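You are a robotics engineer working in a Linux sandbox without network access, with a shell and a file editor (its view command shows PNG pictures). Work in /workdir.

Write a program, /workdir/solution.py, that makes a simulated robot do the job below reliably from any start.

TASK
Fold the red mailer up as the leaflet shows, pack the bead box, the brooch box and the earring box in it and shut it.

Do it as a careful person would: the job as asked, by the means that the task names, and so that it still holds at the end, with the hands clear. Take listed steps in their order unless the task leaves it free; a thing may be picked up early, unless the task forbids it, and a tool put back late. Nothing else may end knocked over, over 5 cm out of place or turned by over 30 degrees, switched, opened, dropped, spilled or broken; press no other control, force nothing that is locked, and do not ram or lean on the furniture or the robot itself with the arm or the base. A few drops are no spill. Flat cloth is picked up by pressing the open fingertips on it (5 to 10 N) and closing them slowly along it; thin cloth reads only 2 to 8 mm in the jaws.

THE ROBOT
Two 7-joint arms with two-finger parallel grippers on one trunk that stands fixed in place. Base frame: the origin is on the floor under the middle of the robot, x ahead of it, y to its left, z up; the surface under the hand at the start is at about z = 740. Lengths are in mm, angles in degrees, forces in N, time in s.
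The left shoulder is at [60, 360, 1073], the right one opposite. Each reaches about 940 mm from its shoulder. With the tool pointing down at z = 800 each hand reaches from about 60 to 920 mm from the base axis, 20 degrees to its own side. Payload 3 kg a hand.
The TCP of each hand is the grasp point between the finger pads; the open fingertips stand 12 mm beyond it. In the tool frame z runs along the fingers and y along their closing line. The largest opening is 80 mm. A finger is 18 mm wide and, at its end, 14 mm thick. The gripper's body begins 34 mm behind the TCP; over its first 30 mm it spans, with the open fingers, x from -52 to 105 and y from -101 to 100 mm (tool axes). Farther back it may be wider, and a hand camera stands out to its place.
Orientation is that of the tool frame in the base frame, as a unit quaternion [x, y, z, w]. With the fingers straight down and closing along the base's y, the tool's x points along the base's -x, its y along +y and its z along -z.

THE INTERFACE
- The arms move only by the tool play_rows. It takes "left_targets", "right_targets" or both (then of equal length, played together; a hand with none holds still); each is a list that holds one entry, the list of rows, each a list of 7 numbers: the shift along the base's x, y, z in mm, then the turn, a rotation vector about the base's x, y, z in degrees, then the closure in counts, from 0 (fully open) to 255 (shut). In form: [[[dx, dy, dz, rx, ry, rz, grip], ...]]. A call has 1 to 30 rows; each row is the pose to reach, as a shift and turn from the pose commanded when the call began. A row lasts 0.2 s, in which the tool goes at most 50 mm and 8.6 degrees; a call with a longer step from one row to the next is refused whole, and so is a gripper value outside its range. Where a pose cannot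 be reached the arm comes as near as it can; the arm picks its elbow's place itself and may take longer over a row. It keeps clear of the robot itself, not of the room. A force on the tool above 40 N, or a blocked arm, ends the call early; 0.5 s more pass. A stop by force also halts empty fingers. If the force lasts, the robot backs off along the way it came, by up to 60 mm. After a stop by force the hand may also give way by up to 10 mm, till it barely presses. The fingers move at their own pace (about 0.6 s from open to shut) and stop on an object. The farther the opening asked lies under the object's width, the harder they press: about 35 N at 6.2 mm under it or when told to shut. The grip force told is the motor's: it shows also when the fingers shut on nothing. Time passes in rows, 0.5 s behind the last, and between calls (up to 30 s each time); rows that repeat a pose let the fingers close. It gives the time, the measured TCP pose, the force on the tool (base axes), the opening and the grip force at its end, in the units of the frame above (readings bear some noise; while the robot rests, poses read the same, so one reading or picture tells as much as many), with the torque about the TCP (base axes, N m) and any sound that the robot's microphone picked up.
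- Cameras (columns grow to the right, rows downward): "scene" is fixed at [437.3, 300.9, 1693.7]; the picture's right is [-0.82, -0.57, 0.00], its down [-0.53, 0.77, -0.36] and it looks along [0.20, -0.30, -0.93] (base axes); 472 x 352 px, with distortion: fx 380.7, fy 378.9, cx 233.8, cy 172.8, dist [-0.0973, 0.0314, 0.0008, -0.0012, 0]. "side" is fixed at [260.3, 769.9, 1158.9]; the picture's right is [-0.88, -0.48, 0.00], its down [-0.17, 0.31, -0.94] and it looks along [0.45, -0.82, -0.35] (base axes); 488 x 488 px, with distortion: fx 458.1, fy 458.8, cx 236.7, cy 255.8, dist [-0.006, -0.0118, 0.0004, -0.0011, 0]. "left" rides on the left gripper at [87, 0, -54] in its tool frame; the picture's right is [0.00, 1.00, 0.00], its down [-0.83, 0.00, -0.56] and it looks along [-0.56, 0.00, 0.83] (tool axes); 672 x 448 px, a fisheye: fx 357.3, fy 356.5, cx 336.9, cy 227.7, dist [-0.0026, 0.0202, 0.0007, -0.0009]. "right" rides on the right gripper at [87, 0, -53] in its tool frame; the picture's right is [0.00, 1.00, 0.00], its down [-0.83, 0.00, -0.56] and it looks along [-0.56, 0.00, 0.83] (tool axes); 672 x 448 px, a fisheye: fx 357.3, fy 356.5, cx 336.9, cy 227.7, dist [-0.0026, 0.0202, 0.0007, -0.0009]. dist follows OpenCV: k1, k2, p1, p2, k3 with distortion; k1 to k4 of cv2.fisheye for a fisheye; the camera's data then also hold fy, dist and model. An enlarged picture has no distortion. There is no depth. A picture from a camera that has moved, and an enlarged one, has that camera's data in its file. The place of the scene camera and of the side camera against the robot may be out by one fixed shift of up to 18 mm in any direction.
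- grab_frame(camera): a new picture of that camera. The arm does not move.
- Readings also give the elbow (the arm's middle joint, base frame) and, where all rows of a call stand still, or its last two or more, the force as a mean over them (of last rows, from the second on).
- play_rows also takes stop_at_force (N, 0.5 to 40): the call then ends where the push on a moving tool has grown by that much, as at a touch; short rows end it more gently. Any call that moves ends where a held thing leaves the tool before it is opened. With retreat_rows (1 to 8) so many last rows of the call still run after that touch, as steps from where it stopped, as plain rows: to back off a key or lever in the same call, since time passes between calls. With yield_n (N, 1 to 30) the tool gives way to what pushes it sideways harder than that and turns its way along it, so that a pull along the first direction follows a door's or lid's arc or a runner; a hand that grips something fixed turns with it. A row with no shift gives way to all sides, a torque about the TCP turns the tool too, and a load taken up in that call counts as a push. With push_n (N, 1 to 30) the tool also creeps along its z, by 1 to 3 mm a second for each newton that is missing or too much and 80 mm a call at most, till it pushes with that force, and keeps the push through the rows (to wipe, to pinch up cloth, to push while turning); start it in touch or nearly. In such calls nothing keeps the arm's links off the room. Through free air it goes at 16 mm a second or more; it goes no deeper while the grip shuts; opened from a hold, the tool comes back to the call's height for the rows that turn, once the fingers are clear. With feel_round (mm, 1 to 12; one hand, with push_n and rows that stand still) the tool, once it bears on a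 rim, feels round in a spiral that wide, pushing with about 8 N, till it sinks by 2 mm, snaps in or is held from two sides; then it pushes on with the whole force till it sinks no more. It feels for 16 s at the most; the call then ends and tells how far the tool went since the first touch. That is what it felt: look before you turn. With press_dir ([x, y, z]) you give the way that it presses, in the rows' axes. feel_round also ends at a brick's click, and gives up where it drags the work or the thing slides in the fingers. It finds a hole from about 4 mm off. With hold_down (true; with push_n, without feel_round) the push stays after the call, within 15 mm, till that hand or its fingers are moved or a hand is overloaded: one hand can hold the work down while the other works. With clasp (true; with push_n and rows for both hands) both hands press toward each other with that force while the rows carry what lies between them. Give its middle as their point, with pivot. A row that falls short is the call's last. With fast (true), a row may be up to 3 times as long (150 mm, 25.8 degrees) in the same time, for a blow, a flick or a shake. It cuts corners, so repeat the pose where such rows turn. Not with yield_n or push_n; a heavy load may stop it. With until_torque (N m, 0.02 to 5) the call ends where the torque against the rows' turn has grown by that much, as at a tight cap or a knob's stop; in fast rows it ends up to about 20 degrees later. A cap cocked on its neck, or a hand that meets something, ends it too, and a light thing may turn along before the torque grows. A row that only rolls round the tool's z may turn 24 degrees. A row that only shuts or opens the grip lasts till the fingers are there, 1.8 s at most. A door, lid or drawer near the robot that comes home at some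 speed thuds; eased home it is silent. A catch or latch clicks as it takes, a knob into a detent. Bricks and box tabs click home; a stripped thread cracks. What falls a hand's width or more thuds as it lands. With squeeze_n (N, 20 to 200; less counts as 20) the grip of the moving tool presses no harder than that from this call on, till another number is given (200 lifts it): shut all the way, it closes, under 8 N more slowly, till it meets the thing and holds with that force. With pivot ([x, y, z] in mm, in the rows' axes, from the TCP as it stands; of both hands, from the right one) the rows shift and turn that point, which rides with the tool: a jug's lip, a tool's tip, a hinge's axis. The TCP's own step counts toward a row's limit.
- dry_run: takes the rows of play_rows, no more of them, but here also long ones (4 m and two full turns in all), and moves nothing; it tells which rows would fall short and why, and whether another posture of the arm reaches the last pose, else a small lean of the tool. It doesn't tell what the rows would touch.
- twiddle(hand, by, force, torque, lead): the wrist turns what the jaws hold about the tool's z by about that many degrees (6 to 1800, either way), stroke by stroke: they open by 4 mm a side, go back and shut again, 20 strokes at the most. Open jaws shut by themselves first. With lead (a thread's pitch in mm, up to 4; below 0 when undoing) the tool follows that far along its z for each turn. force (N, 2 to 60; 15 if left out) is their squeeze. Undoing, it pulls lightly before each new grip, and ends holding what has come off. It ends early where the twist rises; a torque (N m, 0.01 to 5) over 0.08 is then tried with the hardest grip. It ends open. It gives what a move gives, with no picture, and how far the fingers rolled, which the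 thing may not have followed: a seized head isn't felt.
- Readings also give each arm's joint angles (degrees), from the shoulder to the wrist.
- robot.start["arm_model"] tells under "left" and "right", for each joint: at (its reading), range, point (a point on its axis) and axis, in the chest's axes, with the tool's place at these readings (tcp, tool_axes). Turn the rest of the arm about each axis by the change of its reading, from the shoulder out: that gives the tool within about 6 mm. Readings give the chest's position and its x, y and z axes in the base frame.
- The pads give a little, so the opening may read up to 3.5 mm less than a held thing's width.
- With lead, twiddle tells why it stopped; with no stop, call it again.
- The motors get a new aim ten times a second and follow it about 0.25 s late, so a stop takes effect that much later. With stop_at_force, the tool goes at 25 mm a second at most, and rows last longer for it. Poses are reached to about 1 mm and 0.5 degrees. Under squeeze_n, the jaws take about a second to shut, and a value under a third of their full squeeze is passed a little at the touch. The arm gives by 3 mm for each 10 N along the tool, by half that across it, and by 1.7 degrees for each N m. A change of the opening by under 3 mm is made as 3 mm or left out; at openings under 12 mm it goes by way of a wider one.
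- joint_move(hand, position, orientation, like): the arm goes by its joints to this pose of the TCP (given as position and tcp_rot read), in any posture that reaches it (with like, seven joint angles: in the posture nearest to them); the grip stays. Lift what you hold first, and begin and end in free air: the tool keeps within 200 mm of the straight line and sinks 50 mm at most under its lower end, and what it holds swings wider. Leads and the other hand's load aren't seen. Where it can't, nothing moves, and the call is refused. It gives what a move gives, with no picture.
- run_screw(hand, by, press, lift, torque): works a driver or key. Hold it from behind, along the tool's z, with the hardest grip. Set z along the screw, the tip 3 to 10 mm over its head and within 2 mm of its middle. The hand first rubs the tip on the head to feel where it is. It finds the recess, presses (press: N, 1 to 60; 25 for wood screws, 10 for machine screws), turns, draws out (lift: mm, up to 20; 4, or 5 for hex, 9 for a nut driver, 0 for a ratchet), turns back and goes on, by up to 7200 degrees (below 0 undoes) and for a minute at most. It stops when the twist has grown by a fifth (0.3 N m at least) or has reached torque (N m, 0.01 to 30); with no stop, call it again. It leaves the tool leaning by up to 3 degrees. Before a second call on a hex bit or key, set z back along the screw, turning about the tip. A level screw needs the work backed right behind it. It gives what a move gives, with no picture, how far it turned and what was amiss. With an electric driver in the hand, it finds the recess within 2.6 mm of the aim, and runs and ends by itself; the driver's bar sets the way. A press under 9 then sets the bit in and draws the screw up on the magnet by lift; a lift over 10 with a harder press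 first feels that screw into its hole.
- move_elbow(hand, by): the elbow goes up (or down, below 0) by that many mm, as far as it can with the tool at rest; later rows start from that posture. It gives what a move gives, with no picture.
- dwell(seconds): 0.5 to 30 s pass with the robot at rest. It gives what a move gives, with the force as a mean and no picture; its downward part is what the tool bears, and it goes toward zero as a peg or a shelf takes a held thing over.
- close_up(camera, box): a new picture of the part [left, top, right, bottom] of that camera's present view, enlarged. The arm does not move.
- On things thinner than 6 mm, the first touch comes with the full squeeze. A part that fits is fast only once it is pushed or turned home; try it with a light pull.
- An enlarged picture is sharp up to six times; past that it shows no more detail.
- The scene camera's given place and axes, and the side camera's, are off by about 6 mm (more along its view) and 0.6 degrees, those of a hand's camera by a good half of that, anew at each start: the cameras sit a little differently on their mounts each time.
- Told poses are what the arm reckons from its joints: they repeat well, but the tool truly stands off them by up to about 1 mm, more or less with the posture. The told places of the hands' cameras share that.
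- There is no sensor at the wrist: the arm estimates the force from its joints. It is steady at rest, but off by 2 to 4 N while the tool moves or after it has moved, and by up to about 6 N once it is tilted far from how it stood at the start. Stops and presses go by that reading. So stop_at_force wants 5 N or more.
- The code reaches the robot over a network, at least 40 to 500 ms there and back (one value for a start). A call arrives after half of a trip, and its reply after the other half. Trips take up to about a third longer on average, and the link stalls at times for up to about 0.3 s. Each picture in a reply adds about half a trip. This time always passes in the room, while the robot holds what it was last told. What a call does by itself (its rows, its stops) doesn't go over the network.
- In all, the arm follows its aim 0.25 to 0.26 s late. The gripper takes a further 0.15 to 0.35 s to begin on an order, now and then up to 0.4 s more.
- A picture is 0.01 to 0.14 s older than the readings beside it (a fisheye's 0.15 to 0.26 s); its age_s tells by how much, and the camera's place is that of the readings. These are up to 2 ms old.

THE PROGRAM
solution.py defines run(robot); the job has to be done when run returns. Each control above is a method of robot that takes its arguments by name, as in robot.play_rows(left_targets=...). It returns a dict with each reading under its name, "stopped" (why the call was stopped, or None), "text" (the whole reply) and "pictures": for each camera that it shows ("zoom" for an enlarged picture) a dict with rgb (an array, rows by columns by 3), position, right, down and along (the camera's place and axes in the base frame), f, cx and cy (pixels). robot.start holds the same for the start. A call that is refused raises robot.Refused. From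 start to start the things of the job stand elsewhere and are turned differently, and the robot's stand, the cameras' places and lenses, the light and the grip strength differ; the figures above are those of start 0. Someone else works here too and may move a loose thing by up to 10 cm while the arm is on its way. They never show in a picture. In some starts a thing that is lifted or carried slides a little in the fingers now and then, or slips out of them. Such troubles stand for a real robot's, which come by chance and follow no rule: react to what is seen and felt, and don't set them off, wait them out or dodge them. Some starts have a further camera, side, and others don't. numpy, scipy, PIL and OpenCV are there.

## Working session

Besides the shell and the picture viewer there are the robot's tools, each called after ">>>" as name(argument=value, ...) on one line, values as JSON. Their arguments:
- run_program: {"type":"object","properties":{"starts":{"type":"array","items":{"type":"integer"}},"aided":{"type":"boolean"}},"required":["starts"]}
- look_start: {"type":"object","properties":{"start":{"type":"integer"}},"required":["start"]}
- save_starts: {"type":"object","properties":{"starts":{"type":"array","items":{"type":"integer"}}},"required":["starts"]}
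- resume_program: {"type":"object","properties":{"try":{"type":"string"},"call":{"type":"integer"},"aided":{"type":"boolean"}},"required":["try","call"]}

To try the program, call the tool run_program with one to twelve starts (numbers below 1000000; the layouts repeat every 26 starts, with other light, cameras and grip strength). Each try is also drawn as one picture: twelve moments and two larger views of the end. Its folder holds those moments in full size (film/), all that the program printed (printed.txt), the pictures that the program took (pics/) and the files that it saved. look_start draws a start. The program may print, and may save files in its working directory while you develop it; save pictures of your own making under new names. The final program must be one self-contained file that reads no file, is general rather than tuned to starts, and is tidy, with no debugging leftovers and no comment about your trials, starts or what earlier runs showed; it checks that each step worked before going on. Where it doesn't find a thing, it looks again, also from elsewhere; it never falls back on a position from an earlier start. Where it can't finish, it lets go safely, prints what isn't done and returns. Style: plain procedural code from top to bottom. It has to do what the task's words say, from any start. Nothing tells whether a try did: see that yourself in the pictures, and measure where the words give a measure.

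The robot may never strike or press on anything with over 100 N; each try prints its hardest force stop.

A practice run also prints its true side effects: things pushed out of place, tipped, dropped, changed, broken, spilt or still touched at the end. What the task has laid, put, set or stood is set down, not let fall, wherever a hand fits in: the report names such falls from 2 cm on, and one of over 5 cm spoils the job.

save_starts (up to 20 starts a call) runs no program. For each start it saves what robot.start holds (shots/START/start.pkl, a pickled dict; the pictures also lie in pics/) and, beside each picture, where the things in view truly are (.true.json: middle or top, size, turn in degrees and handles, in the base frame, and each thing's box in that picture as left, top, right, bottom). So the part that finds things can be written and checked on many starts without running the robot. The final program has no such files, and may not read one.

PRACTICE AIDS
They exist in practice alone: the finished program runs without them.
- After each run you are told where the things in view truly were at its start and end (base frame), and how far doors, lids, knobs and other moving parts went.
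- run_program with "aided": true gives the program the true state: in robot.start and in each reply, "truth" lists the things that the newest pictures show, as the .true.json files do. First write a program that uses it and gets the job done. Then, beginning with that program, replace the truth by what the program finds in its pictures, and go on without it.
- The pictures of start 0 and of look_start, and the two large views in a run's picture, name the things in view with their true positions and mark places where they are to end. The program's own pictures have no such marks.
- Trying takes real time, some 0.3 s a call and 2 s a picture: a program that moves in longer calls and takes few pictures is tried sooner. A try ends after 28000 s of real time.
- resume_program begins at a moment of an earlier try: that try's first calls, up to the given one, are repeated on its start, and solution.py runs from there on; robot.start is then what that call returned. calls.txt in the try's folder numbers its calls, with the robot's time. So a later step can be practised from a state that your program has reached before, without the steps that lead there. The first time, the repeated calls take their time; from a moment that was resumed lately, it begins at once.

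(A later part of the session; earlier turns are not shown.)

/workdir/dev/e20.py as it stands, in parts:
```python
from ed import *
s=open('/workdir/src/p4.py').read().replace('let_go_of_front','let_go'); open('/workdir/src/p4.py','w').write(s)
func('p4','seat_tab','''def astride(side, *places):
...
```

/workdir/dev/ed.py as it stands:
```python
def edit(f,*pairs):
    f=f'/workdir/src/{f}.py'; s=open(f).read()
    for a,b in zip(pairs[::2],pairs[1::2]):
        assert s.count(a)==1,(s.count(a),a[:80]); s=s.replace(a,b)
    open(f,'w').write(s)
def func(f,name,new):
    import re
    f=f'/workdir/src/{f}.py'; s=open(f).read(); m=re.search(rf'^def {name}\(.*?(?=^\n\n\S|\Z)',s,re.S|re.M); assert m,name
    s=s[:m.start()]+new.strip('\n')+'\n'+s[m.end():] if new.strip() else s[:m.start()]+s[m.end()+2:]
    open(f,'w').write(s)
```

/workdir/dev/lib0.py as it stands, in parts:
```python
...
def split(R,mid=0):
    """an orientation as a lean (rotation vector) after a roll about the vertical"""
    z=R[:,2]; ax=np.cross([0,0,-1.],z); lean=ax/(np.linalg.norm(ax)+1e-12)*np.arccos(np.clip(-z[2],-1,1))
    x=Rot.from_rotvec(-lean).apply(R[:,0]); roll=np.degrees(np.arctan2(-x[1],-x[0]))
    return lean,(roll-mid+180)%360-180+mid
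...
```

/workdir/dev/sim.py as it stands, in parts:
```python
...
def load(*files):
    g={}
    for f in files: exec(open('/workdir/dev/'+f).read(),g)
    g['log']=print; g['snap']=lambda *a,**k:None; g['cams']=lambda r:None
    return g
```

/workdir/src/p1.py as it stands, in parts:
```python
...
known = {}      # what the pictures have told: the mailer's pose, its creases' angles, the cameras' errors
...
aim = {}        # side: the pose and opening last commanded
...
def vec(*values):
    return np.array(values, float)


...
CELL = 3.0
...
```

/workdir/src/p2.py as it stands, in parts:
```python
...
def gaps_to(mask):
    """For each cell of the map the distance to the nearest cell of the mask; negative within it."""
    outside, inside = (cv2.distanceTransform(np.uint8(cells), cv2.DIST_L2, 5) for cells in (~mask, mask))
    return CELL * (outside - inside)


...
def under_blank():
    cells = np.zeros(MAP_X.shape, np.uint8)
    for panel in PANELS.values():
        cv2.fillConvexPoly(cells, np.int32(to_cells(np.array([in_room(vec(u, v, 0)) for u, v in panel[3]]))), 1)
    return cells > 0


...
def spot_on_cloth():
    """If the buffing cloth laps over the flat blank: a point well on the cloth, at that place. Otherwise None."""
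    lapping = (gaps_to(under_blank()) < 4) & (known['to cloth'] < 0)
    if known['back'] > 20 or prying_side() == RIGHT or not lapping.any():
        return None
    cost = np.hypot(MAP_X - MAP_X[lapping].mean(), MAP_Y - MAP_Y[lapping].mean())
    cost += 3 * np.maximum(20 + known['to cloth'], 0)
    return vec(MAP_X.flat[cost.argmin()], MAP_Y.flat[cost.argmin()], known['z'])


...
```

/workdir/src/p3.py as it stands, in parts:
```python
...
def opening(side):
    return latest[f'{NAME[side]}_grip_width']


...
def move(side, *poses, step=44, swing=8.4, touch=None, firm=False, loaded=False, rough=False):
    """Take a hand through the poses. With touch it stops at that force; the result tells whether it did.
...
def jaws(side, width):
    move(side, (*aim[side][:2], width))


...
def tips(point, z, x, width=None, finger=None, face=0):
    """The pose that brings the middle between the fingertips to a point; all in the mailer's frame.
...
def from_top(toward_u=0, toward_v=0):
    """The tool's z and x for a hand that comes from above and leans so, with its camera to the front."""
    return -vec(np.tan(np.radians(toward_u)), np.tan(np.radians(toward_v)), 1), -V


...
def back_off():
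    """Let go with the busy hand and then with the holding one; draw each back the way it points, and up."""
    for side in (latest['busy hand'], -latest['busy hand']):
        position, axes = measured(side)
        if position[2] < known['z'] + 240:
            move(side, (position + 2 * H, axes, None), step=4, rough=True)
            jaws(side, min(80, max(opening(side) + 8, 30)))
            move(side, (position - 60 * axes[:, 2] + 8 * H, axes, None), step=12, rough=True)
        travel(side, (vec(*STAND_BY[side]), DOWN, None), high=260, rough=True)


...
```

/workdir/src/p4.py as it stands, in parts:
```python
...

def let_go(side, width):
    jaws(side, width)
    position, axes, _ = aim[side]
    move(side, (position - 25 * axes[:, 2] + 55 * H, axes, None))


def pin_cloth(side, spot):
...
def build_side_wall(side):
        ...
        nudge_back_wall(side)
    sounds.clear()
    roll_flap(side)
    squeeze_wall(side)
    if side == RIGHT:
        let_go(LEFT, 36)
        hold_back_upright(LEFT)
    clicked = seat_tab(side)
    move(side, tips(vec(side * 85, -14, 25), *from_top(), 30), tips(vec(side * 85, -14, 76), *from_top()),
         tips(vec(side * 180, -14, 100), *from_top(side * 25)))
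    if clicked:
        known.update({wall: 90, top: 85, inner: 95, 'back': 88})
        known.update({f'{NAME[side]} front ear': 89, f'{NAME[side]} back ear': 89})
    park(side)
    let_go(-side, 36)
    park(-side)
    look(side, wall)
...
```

```bash
cd /workdir/dev; cat > e1.py <<'EOF'
from ed import *
func('p4','let_go','''
def let_go(side, width):
    jaws(side, width)
    position, axes, _ = aim[side]
    move(side, (position - 42 * axes[:, 2], axes, None), (position - 60 * axes[:, 2] + 10 * H, axes, None))
''')
edit('p3',"""            jaws(side, min(80, max(opening(side) + 8, 30)))
            move(side, (position - 60 * axes[:, 2] + 8 * H, axes, None), step=12, rough=True)""",
"""            jaws(side, np.clip(opening(side) + 8, 64, 80))
            move(side, (position - 60 * axes[:, 2] + 8 * H, axes, 80), step=12, rough=True)""")
edit('p4',"*from_top(), 30), tips(vec(side * 85, -14, 76)","*from_top(), 60), tips(vec(side * 85, -14, 76)")
edit('p2',"    return CELL * (outside - inside)","    return CELL * np.clip(outside - inside, -300, 300)",
"    cost += 3 * np.maximum(20 + known['to cloth'], 0)\n","    cost += 3 * np.maximum(20 + known['to cloth'], 0) + 5 * np.maximum(24 - gaps_to(under_blank()), 0)\n")
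import re
s=open('/workdir/src/p4.py').read(); s=re.sub(r"wing'\] ([<>]) 86",r"wing'] \1 78",s); open('/workdir/src/p4.py','w').write(s)
EOF
python e1.py; grep -n "78" ../src/p4.py | grep wing; cat vu.py | head -20; timeout 200 python m1.py 18 1 5 25 10 12 2 8; grep -h -A3 "route" ../runs/031_start53/log.txt ../runs/032_start79/log.txt ../runs/034_start57/log.txt ../runs/031_start31/log.txt | cut -c1-220
```

```text
617:    if known['tuck'] > 30 and known['left wing'] > 78:
625:    if known['left wing'] < 78:
629:    require(known['left wing'] > 78, 'the left wing does not stay in')
689:        if known['right wing'] < 78:
692:            require(known['right wing'] > 78, 'the right wing does not stay in')
import pickle,glob,sys,time,numpy as np,cv2
g={}; exec(''.join(open(f).read() for f in sorted(glob.glob('/workdir/src/p*.py'))),g); globals().update(g)
def ld(f):
    d=pickle.load(open(f,'rb')); known.clear(); known.update(d['known']); v=make_view(d['side'],d['pic'],d['aim'][-d['side']]); v['true']={**d['known'],**d['truth']}; v['known']=d['known']; v['creases']=d.get('creases',()); v['f_']=f; v['aim']=d['aim']; v['T']=d['T']; return v
def draw(v,state,reach=3,z=1,crop=True):
    im=cv2.resize(np.ascontiguousarray(v['rgb'][...,::-1]),None,fx=z,fy=z,interpolation=cv2.INTER_CUBIC); panel,flat,px,n,found=mailer_edges(v,state,reach); P=panel_poses(state)
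    for a,f,ok in zip(panel,flat,found):
        q=(project(v,state,P[a][0]+P[a][1]@f)+0.5)*z-0.5; cv2.circle(im,tuple(np.round(q).astype(int)),1,(0,255,0) if ok else (255,0,0),-1)
    if crop: im=im[int(30*z):int(400*z),int(100*z):int(570*z)].copy()
    cv2.putText(im,v['f_'].split('/')[-1][:5],(4,14),0,0.5,(0,255,255)); return im
def sheet(I,per=2,f='/workdir/v/a.png'):
    I=I+[I[0]*0]*(-len(I)%per); cv2.imwrite(f,np.vstack([np.hstack(I[i:i+per]) for i in range(0,len(I),per)]))
18 7 [[534.0, -93.0, -112.0], [560.0, -85.0, -98.0]] None 0.1
1 7 [[465.0, -42.0, -116.0], [560.0, -155.0, -92.0]] [ 841. -288.  740.] 0.1
5 7 [[540.0, -160.0, -113.0], [565.0, -185.0, -95.0]] [ 835. -396.  740.] 0.1
25 7 [[576.0, -224.0, -114.0], [565.0, -230.0, -95.0]] None 0.1
10 7 [[568.0, -129.0, -64.0], [560.0, -160.0, -92.0]] None 0.1
12 0 [[592.0, -221.0, -88.0], [565.0, -185.0, -95.0]] None 0.1
2 2 [[676.0, -204.0, -112.0], [615.0, -200.0, -92.0]] None 0.1
8 7 [[598.0, -177.0, -107.0], [565.0, -185.0, -95.0]] None 0.1
  route [[462.0, -44.0, -115.0], [555.0, -160.0, -92.0]] spot [ 850.  -297.   740.2]
  carry_to_workplace c53 t112 M-1.8,1.6,-0.8 F=69
  carried [-34.6, -64.0, 40.1] F[-1, 1, 2] w2.7 g43 [125.8, 300.6, 5.0] F[0, 0, 8] w0.0 g31
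  look r  c59 t118 M-2.2,1.3,-0.9 F=69
--
  route [[557.0, -158.0, -92.0], [555.0, -160.0, -92.0]] spot None
  carry_to_workplace c106 t227 M0.2,0.0,-0.0 F=70 B=11
  carried [-35.1, -65.2, 38.9] F[-2, -1, 0] w2.7 g43 [405.1, -140.8, 298.4] F[-1, 1, -1] w77.0 g0
  look r  c110 t230 M-0.0,0.2,-0.0 F=70 B=11
--
  route [[556.0, -160.0, -92.0], [555.0, -160.0, -92.0]] spot None
  carry_to_workplace c158 t338 M-0.0,0.4,-0.3 F=70 B=12
  carried [-34.1, -64.9, 38.7] F[-2, 0, 4] w2.7 g43 [405.0, -140.9, 297.4] F[1, -1, 1] w77.0 g0
  look r  c162 t341 M-0.2,0.4,-0.3 F=70 B=11
--
  route [[558.0, -159.0, -93.0], [555.0, -160.0, -92.0]] spot None
  carry_to_workplace c211 t452 M-0.2,0.8,0.1 F=70 B=11
  carried [-34.9, -64.9, 39.9] F[-3, 0, 2] w2.7 g43 [404.9, -140.9, 297.4] F[1, 1, 0] w77.0 g0
  look r  c215 t455 M-0.0,0.8,-0.0 F=70 B=11
--
  route [[463.0, -44.0, -115.0], [555.0, -160.0, -92.0]] spot [ 808.  -318.   740.5]
  carry_to_workplace c54 t111 M1.0,1.3,-1.2 F=69
  carried [-34.1, -64.3, 40.5] F[0, 0, 5] w2.7 g29 [148.6, 257.6, 5.0] F[-2, 1, 2] w0.0 g22
  look r  c60 t117 M-0.1,1.8,-1.3 F=69
--
  route [[501.0, -160.0, -113.0], [565.0, -185.0, -95.0]] spot [ 817.  -387.   740.5]
  carry_to_workplace c53 t116 M-0.4,1.3,-1.2 F=69
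  carried [-34.7, -64.2, 39.7] F[1, 0, 2] w2.8 g34 [178.7, 268.7, 5.8] F[0, -1, 3] w0.0 g27
  look r  c59 t123 M-2.2,2.2,0.2 F=69
--
  route [[568.0, -184.0, -95.0], [565.0, -185.0, -95.0]] spot None
  carry_to_workplace c108 t235 M-0.3,1.0,-0.2 F=69 B=9
  carried [-34.7, -64.4, 38.6] F[-1, 0, 3] w2.8 g34 [387.9, -131.8, 297.4] F[1, 1, 0] w77.0 g0
  look r  c112 t238 M-0.9,0.9,-0.2 F=70 B=10
--
  route [[500.0, -140.0, -113.0], [565.0, -185.0, -95.0]] spot [ 838.  -399.   740.6]
  carry_to_workplace c54 t110 M-2.4,2.0,-0.1 F=68
  carried [-34.3, -64.3, 39.5] F[1, 2, 1] w2.9 g30 [188.1, 291.7, 4.8] F[-3, -2, 10] w0.0 g23
  look r  c60 t116 M-3.0,2.3,0.1 F=68
```

View /workdir/v/a.png

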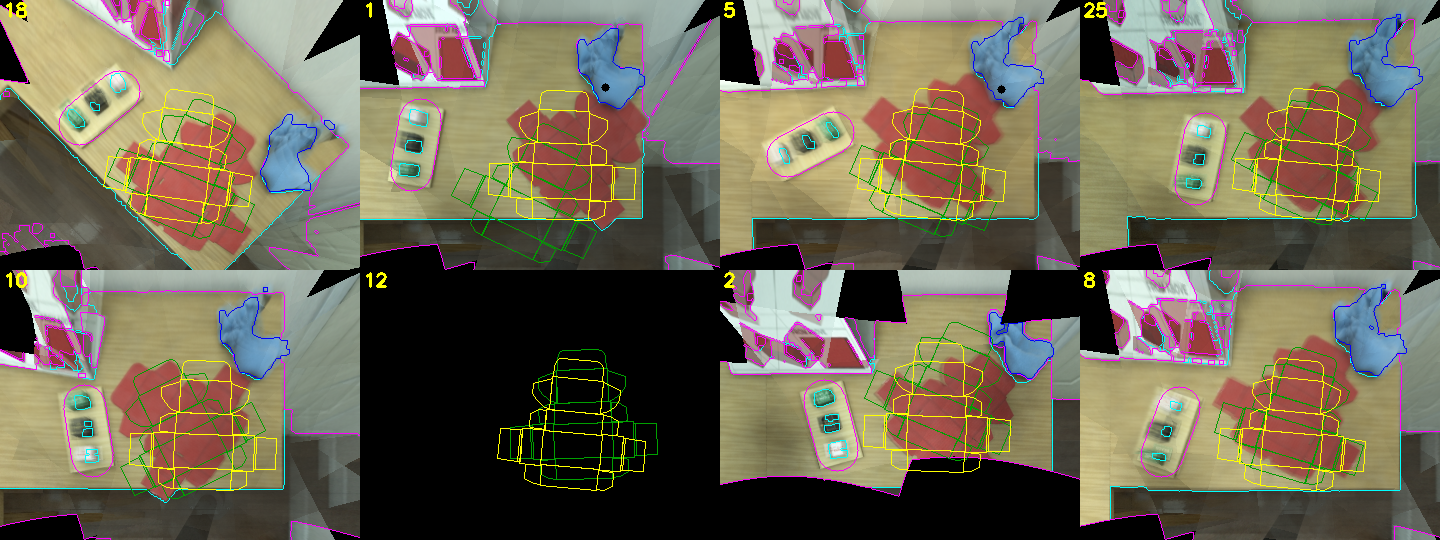

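```bash
cd /workdir; cat runs/031_start53/log.txt | cut -c1-200 | head -24; ls runs/031_start53/pics | head -40; ls runs/031_start53/ runs/032_start79/pics | head -70; python - <<'EOF'
import json,glob
for n in (1,5,25,18):
    th={}
    for f in glob.glob(f'/workdir/shots/{n}/pics/*.true.json'):
        j=json.load(open(f)); th.update({t['name']:t for t in (j if isinstance(j,list) else j.get('things',[]))})
    print(n,[(k,t.get('centre') or t.get('top'),t.get('size'),t.get('yaw')) for k,t in th.items() if not k.startswith('red mailer ')])
EOF
```

```text
0 find_blank () c0 t0
  boxes ea:q0.98,-5.7,0.5,0 br:q0.88,-5.7,0.2,4 be:q0.86,-3.6,0.4,-1
  blank c20 t43 M-0.5,0.1,0.1 
  z 740.2 at [ 610. -169. -139.] work [ 555. -160.  -92.] mounts [-1.2, 4.7, -3.8, -0.0, -0.1, -0.1, 1.8, -3.3, -3.9, 0.1, 0.2, -0.2]
1 start_folding () c22 t43
  press right load 27 unl -1 n2 [49.2, 61.7, 7.6] F[4, -2, 23] w77.2 g0
  look l  c29 t60 M-0.9,0.3,0.2 
       saw 0.84 err 0.9,-0.5,-0.1 
  pry_front_up c41 t84 M-2.8,3.3,-1.2 F=37
  press right load 11 unl -2 n2 [-97.4, 255.1, 5.1] F[1, 1, 6] w0.0 g31
  route [[462.0, -44.0, -115.0], [555.0, -160.0, -92.0]] spot [ 850.  -297.   740.2]
  carry_to_workplace c53 t112 M-1.8,1.6,-0.8 F=69
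  carried [-34.6, -64.0, 40.1] F[-1, 1, 2] w2.7 g43 [125.8, 300.6, 5.0] F[0, 0, 8] w0.0 g31
  look r  c59 t118 M-2.2,1.3,-0.9 F=69
       saw 0.69 err 0.9,0.9,0.3 
  press right load 20 unl -0 n2 [61.4, 152.7, 8.4] F[3, -2, 16] w76.7 g0
  raise_back c71 t155 M-2.6,-0.0,0.2 F=69 B=31
  look r B,F c78 t168 M-3.1,9.4,0.2 F=48
       saw 0.39 err 0.8,32.2,-0.1 F=61/48
  VISION WRONG
  TROUBLE the back wall did not come up
  trouble c78 t168 M0.0,0.0,0.0 F=48
  recover
  look lr F,B,lid,tuck c91 t189 M-0.1,-1.8,0.3 
000_left.json
000_left.png
000_right.json
000_right.png
000_scene.json
000_scene.png
000_side.json
000_side.png
002_left.json
002_left.png
004_right.json
004_right.png
014_left.json
014_left.png
016_left.json
016_left.png
020_right.json
020_right.png
023_right.json
023_right.png
025_right.json
025_right.png
026_scene.json
026_scene.png
027_zoom.json
027_zoom.png
035_left.json
035_left.png
036_zoom.json
036_zoom.png
053_zoom.json
053_zoom.png
069_zoom.json
069_zoom.png
074_right.json
074_right.png
075_zoom.json
075_zoom.png
092_zoom.json
092_zoom.png
runs/031_start53/:
calls.txt
ck00_0.txt
ck01_22.txt
film
film.png
log.txt
pics
printed.txt
solution.py
v0004_boxes.pkl
v0029_look.pkl
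v0059_look.pkl
v0078_look.pkl
v0091_twoleft.pkl
v0091_tworight.pkl
v0099_look.pkl
v0110_look.pkl
v0130_look.pkl
v0143_twoleft.pkl
v0143_tworight.pkl
v0151_look.pkl
v0162_look.pkl
v0183_look.pkl
v0196_twoleft.pkl
v0196_tworight.pkl
v0204_look.pkl
v0215_look.pkl
v0235_look.pkl

runs/032_start79/pics:
000_left.json
000_left.png
000_right.json
000_right.png
000_scene.json
000_scene.png
000_side.json
000_side.png
002_left.json
002_left.png
004_right.json
004_right.png
015_left.json
015_left.png
017_left.json
017_left.png
021_right.json
021_right.png
024_right.json
024_right.png
026_right.json
026_right.png
027_scene.json
027_scene.png
028_zoom.json
028_zoom.png
037_left.json
037_left.png
038_zoom.json
038_zoom.png
054_zoom.json
054_zoom.png
071_zoom.json
071_zoom.png
076_right.json
076_right.png
077_zoom.json
077_zoom.png
096_zoom.json
1 [('red mailer', [610.0, -168.0, 742.0], [176.0, 103.0, 3.0], -139.0), ('bead box', [592.0, 294.0, 754.0], [55.0, 36.0, 16.0], 85.0), ('brooch box', [669.0, 280.0, 754.0], [46.0, 46.0, 16.0], 80.0), ('earring box', [746.0, 267.0, 754.0], [50.0, 40.0, 16.0], 75.0), ('narrow plywood board', [669.0, 280.0, 743.0], [130.0, 240.0, 6.0], 80.0)]
5 [('red mailer', [635.0, -174.0, 742.0], [176.0, 103.0, 3.0], -131.0), ('bead box', [707.0, 108.0, 754.0], [55.0, 36.0, 16.0], -148.0), ('brooch box', [671.0, 177.0, 754.0], [46.0, 46.0, 16.0], -152.0), ('earring box', [634.0, 246.0, 754.0], [50.0, 40.0, 16.0], -157.0), ('narrow plywood board', [671.0, 177.0, 743.0], [130.0, 240.0, 6.0], -152.0)]
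25 [('red mailer', [627.0, -218.0, 742.0], [176.0, 103.0, 3.0], -134.0), ('bead box', [550.0, 104.0, 754.0], [55.0, 36.0, 16.0], 83.0), ('brooch box', [627.0, 88.0, 754.0], [46.0, 46.0, 16.0], 78.0), ('earring box', [703.0, 72.0, 754.0], [50.0, 40.0, 16.0], 74.0), ('narrow plywood board', [627.0, 88.0, 743.0], [130.0, 240.0, 6.0], 78.0), ('mailer leaflet', [915.0, 165.0, 873.0], [420.0, 193.0, 265.0], -90.0)]
18 [('red mailer', [509.0, -101.0, 741.0], [176.0, 103.0, 3.0], -127.0), ('bead box', [732.0, 210.0, 754.0], [55.0, 36.0, 16.0], 44.0), ('brooch box', [782.0, 150.0, 754.0], [46.0, 46.0, 16.0], 39.0), ('earring box', [831.0, 90.0, 754.0], [50.0, 40.0, 16.0], 35.0), ('blue cloth', [635.0, -406.0, 757.0], None, None)]
```

```bash
cd /workdir; python - <<'EOF'
import cv2,numpy as np
I=[]
for f in ['031_start53/pics/036_zoom','031_start53/pics/053_zoom','031_start53/pics/069_zoom','031_start53/pics/092_zoom','032_start79/pics/038_zoom','032_start79/pics/054_zoom','032_start79/pics/071_zoom','032_start79/pics/096_zoom']:
    I.append(cv2.resize(cv2.imread('runs/'+f+'.png'),(380,380)))
cv2.imwrite('v/a.png',np.vstack([np.hstack(I[:4]),np.hstack(I[4:])]))
EOF
grep -il "cloth" runs/03[1-4]_*/printed.txt runs/03[1-4]_*/calls.txt; ls runs/031_start53/film; python - <<'EOF'
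import pickle,glob
for r in ('031_start53','032_start79','034_start57','031_start31','034_start77','031_start51'):
    o=[]
    for f in sorted(glob.glob(f'/workdir/runs/{r}/v0*.pkl'))[:5]:
        d=pickle.load(open(f,'rb')); t=d['T'].get('blue cloth')
        o.append((f.split('/')[-1][:5],t and t.get('centre')))
    print(r,o)
print(t)
EOF
```

```text
00_0s.png
01_31s.png
02_60s.png
03_85s.png
04_111s.png
05_140s.png
06_168s.png
07_212s.png
08_267s.png
09_334s.png
10_425s.png
11_518s.png
031_start53 [('v0004', None), ('v0029', None), ('v0059', None), ('v0078', None), ('v0091', None)]
032_start79 [('v0004', None), ('v0030', None), ('v0060', None), ('v0081', None), ('v0094', None)]
034_start57 [('v0020', None), ('v0030', None), ('v0059', None), ('v0079', None), ('v0092', None)]
031_start31 [('v0004', None), ('v0030', None), ('v0060', None), ('v0080', None)]
034_start77 [('v0020', None), ('v0030', None), ('v0061', None), ('v0080', None), ('v0088', None)]
031_start51 [('v0004', None), ('v0029', None), ('v0058', None), ('v0077', None)]
None
```

View /workdir/v/a.png

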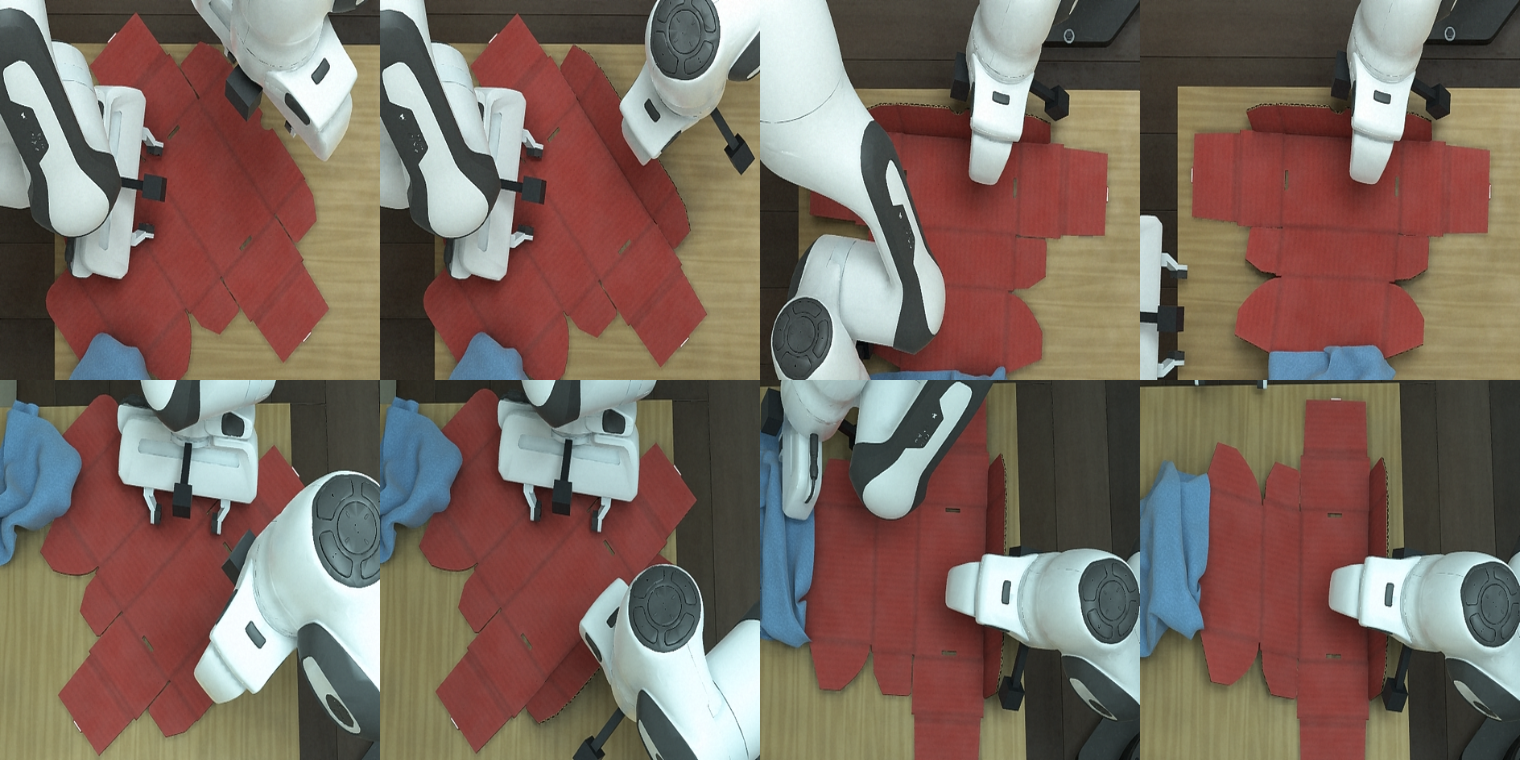

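```bash
cd /workdir; grep -A22 "^9 shut" runs/034_start59/log.txt | cut -c1-230; grep -l "right wing does not" runs/03*/log.txt; for r in 77 60; do grep -A18 "^9 shut" runs/034_start$r/log.txt | grep -A4 "press left" | cut -c1-200; done; ls runs/034_start59/pics | grep zoom.png | tail -14
```

```text
9 shut_mailer () c324 t788
  look l  c327 t792 M2.2,-1.8,0.0 Lfe=89 Lt=90 Rfe=89 Rbe=89 Ro=90 Rt=90 Ri=89
       saw 0.91 err 0.7,2.9,-0.1 Lt=85/90
  look l  c334 t808 M-0.1,-0.3,-0.0 F=90 B=89 Lfe=89 Li=89 Rfe=89 Rbe=89 Ro=90 Rt=90 Ri=90
       saw 0.85 err 0.2,2.4,0.2 Li=95/89
  crease_tuck c342 t837 M-0.2,-2.2,0.1 F=90 B=89 tuck=45 Rfe=89 Rbe=89 Ro=90 Rt=90 Ri=90
  fold_wing c350 t868 M-0.2,-2.1,-0.0 F=90 B=90 Lbe=89 Lo=90 Lt=90 Lw=96 Rfe=89 Rbe=89 Ro=90 Rt=89 Ri=90
  look l tuck,Lw c355 t877 M-0.2,-2.7,-0.1 F=90 B=90 Lfe=89 Li=90 Rfe=89 Rbe=89 Ro=90 Rt=89 Ri=90
       saw 0.84 err 0.9,2.6,0.1 Li=95/90
  press left load 28 unl 1 n4 [-80.5, 0.4, 73.2] F[-4, -10, 27] w56.4 g1
  look r lid c368 t909 M-0.6,-2.3,-0.3 F=90 B=90 tuck=45 Lfe=90 Lbe=90 Lo=90 Lt=94 Li=85 Lw=96 Rt=89
       saw 0.85 err -0.8,2.5,0.0 Lt=85/94 Li=95/85 Lw=103/96
  fold_wing c375 t945 M-1.8,3.4,4.1 F=90 B=90 Lfe=90 Lbe=90 Lo=90 Lt=95 Li=84 Lw=126 Rt=88 Rw=47
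  look r Rw c380 t954 M-1.5,3.4,4.1 F=90 B=90 tuck=44 Lfe=90 Lbe=89 Lo=90 Lt=95 Li=84 Lw=124 Rt=88
       saw 0.84 err -1.1,2.5,0.0 Lt=85/95 Li=95/84 Lw=104/124
  TROUBLE the right wing does not stay in
  trouble c380 t954 M1.1,-2.5,-0.0 F=90 B=90 tuck=44 Lfe=90 Lbe=89 Lo=90 Lt=95 Li=84 Lw=124 Rt=88
  recover
  look lr F,B,lid,tuck c393 t986 M2.9,-0.6,-1.9 Rfe=89 Ro=90 Rt=88 Ri=91 Rw=47
       saw 0.92 err 0.5,2.1,0.3 
  press left load 28 unl 0 n3 [-80.5, -0.0, 73.3] F[-4, -6, 26] w56.1 g0
  look r lid c401 t1005 M-0.0,-2.3,0.0 F=90 B=90 tuck=44 Lfe=90 Lbe=90 Lo=90 Lt=95 Li=85 Lw=96 Rt=88
       saw 0.84 err -1.1,2.3,-0.0 B=84/90 lid=8/-0 Lt=85/95 Li=95/85
runs/033_start88/log.txt
runs/034_start59/log.txt
  press left load 28 unl -1 n4 [-80.5, 0.2, 73.1] F[-4, -7, 25] w55.9 g0
  look r lid c375 t769 M-0.8,-0.6,-0.3 F=90 B=90 tuck=44 Lfe=90 Lbe=90 Lo=90 Lt=94 Li=85 Lw=95 Rt=89
       saw 0.85 err 0.2,1.4,-0.2 Lt=85/94 Li=95/85 Rt=85/89
  fold_wing c382 t801 M0.5,-0.2,0.5 F=90 B=91 Lfe=90 Lbe=90 Lo=90 Lt=94 Li=85 Lw=95 Rt=88 Rw=99
  look r Rw c387 t808 M0.5,-0.2,0.5 F=90 B=91 tuck=43 Lfe=90 Lbe=90 Lo=90 Lt=94 Li=85 Lw=95 Rw=99
  press left load 28 unl -0 n3 [-80.7, 0.2, 73.5] F[-3, -4, 25] w55.4 g0
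  look r lid c372 t809 M0.1,-0.3,-0.1 F=90 B=90 tuck=44 Lfe=90 Lbe=90 Lo=90 Lt=94 Li=85 Lw=98 Rt=90
       saw 0.87 err -0.7,0.6,0.2 Lt=85/94 Li=95/85 Lw=102/98 Rt=85/90
  fold_wing c379 t844 M0.9,0.4,0.4 F=90 B=90 Lfe=90 Lbe=90 Lo=90 Lt=94 Li=85 Lw=98 Rt=89 Rw=98
  look r Rw c384 t852 M0.9,0.4,0.4 F=90 B=90 tuck=44 Lfe=90 Lbe=90 Lo=90 Lt=94 Li=85 Lw=98 Rw=98
373_zoom.png
381_zoom.png
390_zoom.png
399_zoom.png
403_zoom.png
417_zoom.png
426_zoom.png
430_zoom.png
431_zoom.png
443_zoom.png
452_zoom.png
460_zoom.png
465_zoom.png
480_zoom.png
```

```bash
cd /workdir; grep -A22 "^9 shut" runs/033_start88/log.txt | tail -16| cut -c1-230; grep -n "close_up" runs/034_start59/calls.txt | tail -12 | cut -c1-80; sed -n 369,378p runs/034_start59/calls.txt | cut -c1-250; python - <<'EOF'
import cv2,numpy as np,json,glob
I=[]
for f in ['034_start59/pics/452_zoom','034_start59/pics/443_zoom','034_start59/pics/430_zoom','034_start59/pics/426_zoom']:
    I.append(cv2.resize(cv2.imread('runs/'+f+'.png'),(480,480)))
cv2.imwrite('v/a.png',np.hstack(I[::-1][:3]))
import pickle
for f in sorted(glob.glob('runs/034_start59/v03[6-8]*.pkl')):
    d=pickle.load(open(f,'rb')); T=d['T']; print(f,[(k,T[k].get('centre'),T[k].get('pivot'),T[k].get('tilt')) for k in ('red mailer','left outer wall','right outer wall','front wall','back wall') if k in T])
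EOF
```

```text
  look l tuck,Lw c392 t818 M-1.9,-1.2,-0.4 F=90 B=90 Lfe=89 Li=88 Rfe=89 Rbe=89 Ro=90 Rt=91 Ri=88
       saw 0.81 err 1.9,1.0,0.2 Li=95/88 Rt=85/91 Ri=95/88
  press left load 24 unl 2 n3 [-80.5, -0.3, 74.2] F[-3, -4, 24] w56.8 g0
  look r lid c404 t842 M-1.6,-0.6,0.1 F=90 B=90 tuck=44 Lfe=90 Lbe=90 Lo=90 Lt=94 Li=85 Lw=98 Rt=91
       saw 0.87 err -0.7,-0.3,-0.1 Lt=85/94 Li=95/85 Rt=85/91
  fold_wing c410 t870 M-2.7,6.2,4.0 F=90 B=90 Lfe=90 Lbe=90 Lo=90 Lt=95 Li=85 Lw=130 Rt=91 Rw=46
  look r Rw c415 t878 M-2.7,6.2,4.0 F=90 B=90 tuck=43 Lfe=90 Lbe=90 Lo=90 Lt=95 Li=85 Lw=127 Rt=91
       saw 0.86 err -0.9,-0.0,0.0 Lt=85/95 Li=95/85 Lw=98/127 Rt=85/91
  TROUBLE the right wing does not stay in
  trouble c415 t878 M0.9,0.0,-0.0 F=90 B=90 tuck=43 Lfe=90 Lbe=90 Lo=90 Lt=95 Li=85 Lw=127 Rt=91
  recover
  look lr F,B,lid,tuck c428 t904 M4.9,1.1,-2.2 Rt=91 Rw=46
       saw 0.91 err -0.2,0.5,0.3 Rt=85/91
  press left load 24 unl -1 n2 [-80.8, -0.4, 74.5] F[0, -3, 20] w56.0 g0
  look r lid c435 t920 M-0.0,-0.1,-0.3 F=90 B=90 tuck=43 Lfe=90 Lbe=90 Lo=90 Lt=94 Li=85 Lw=98 Rt=91
       saw 0.87 err -1.1,0.1,0.3 B=86/90 lid=6/0 Lt=85/94 Li=95/85 Rt=85/91
343:343 837.4 s close_up
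351:351 869.0 s close_up
355:355 878.5 s close_up
368:368 909.8 s close_up
376:376 945.5 s close_up
380:380 955.1 s close_up
381:381 957.0 s close_up
393:393 986.8 s close_up
401:401 1006.4 s close_up
409:409 1042.5 s close_up
413:413 1052.0 s close_up
428:428 1081.2 s close_up
369 917.5 s play_rows
370 919.0 s play_rows
371 922.2 s play_rows
372 928.1 s play_rows
373 932.9 s play_rows
374 941.9 s dwell
375 945.0 s play_rows
376 945.5 s close_up
377 952.6 s play_rows
378 953.9 s play_rows
runs/034_start59/v0368_look.pkl [('red mailer', [580.0, -192.0, 741.0], None, 0), ('left outer wall', [586.0, -104.0, 773.0], [586.0, -104.0, 741.0], None), ('front wall', [528.0, -188.0, 773.0], [528.0, -188.0, 741.0], None), ('back wall', [631.0, -196.0, 773.0], [631.0, -196.0, 741.0], None)]
runs/034_start59/v0380_look.pkl [('red mailer', [586.0, -190.0, 741.0], None, 0), ('left outer wall', [586.0, -101.0, 773.0], [586.0, -102.0, 741.0], None), ('front wall', [534.0, -190.0, 773.0], [534.0, -190.0, 741.0], None), ('back wall', [638.0, -190.0, 773.0], [637.0, -190.0, 741.0], None)]
```

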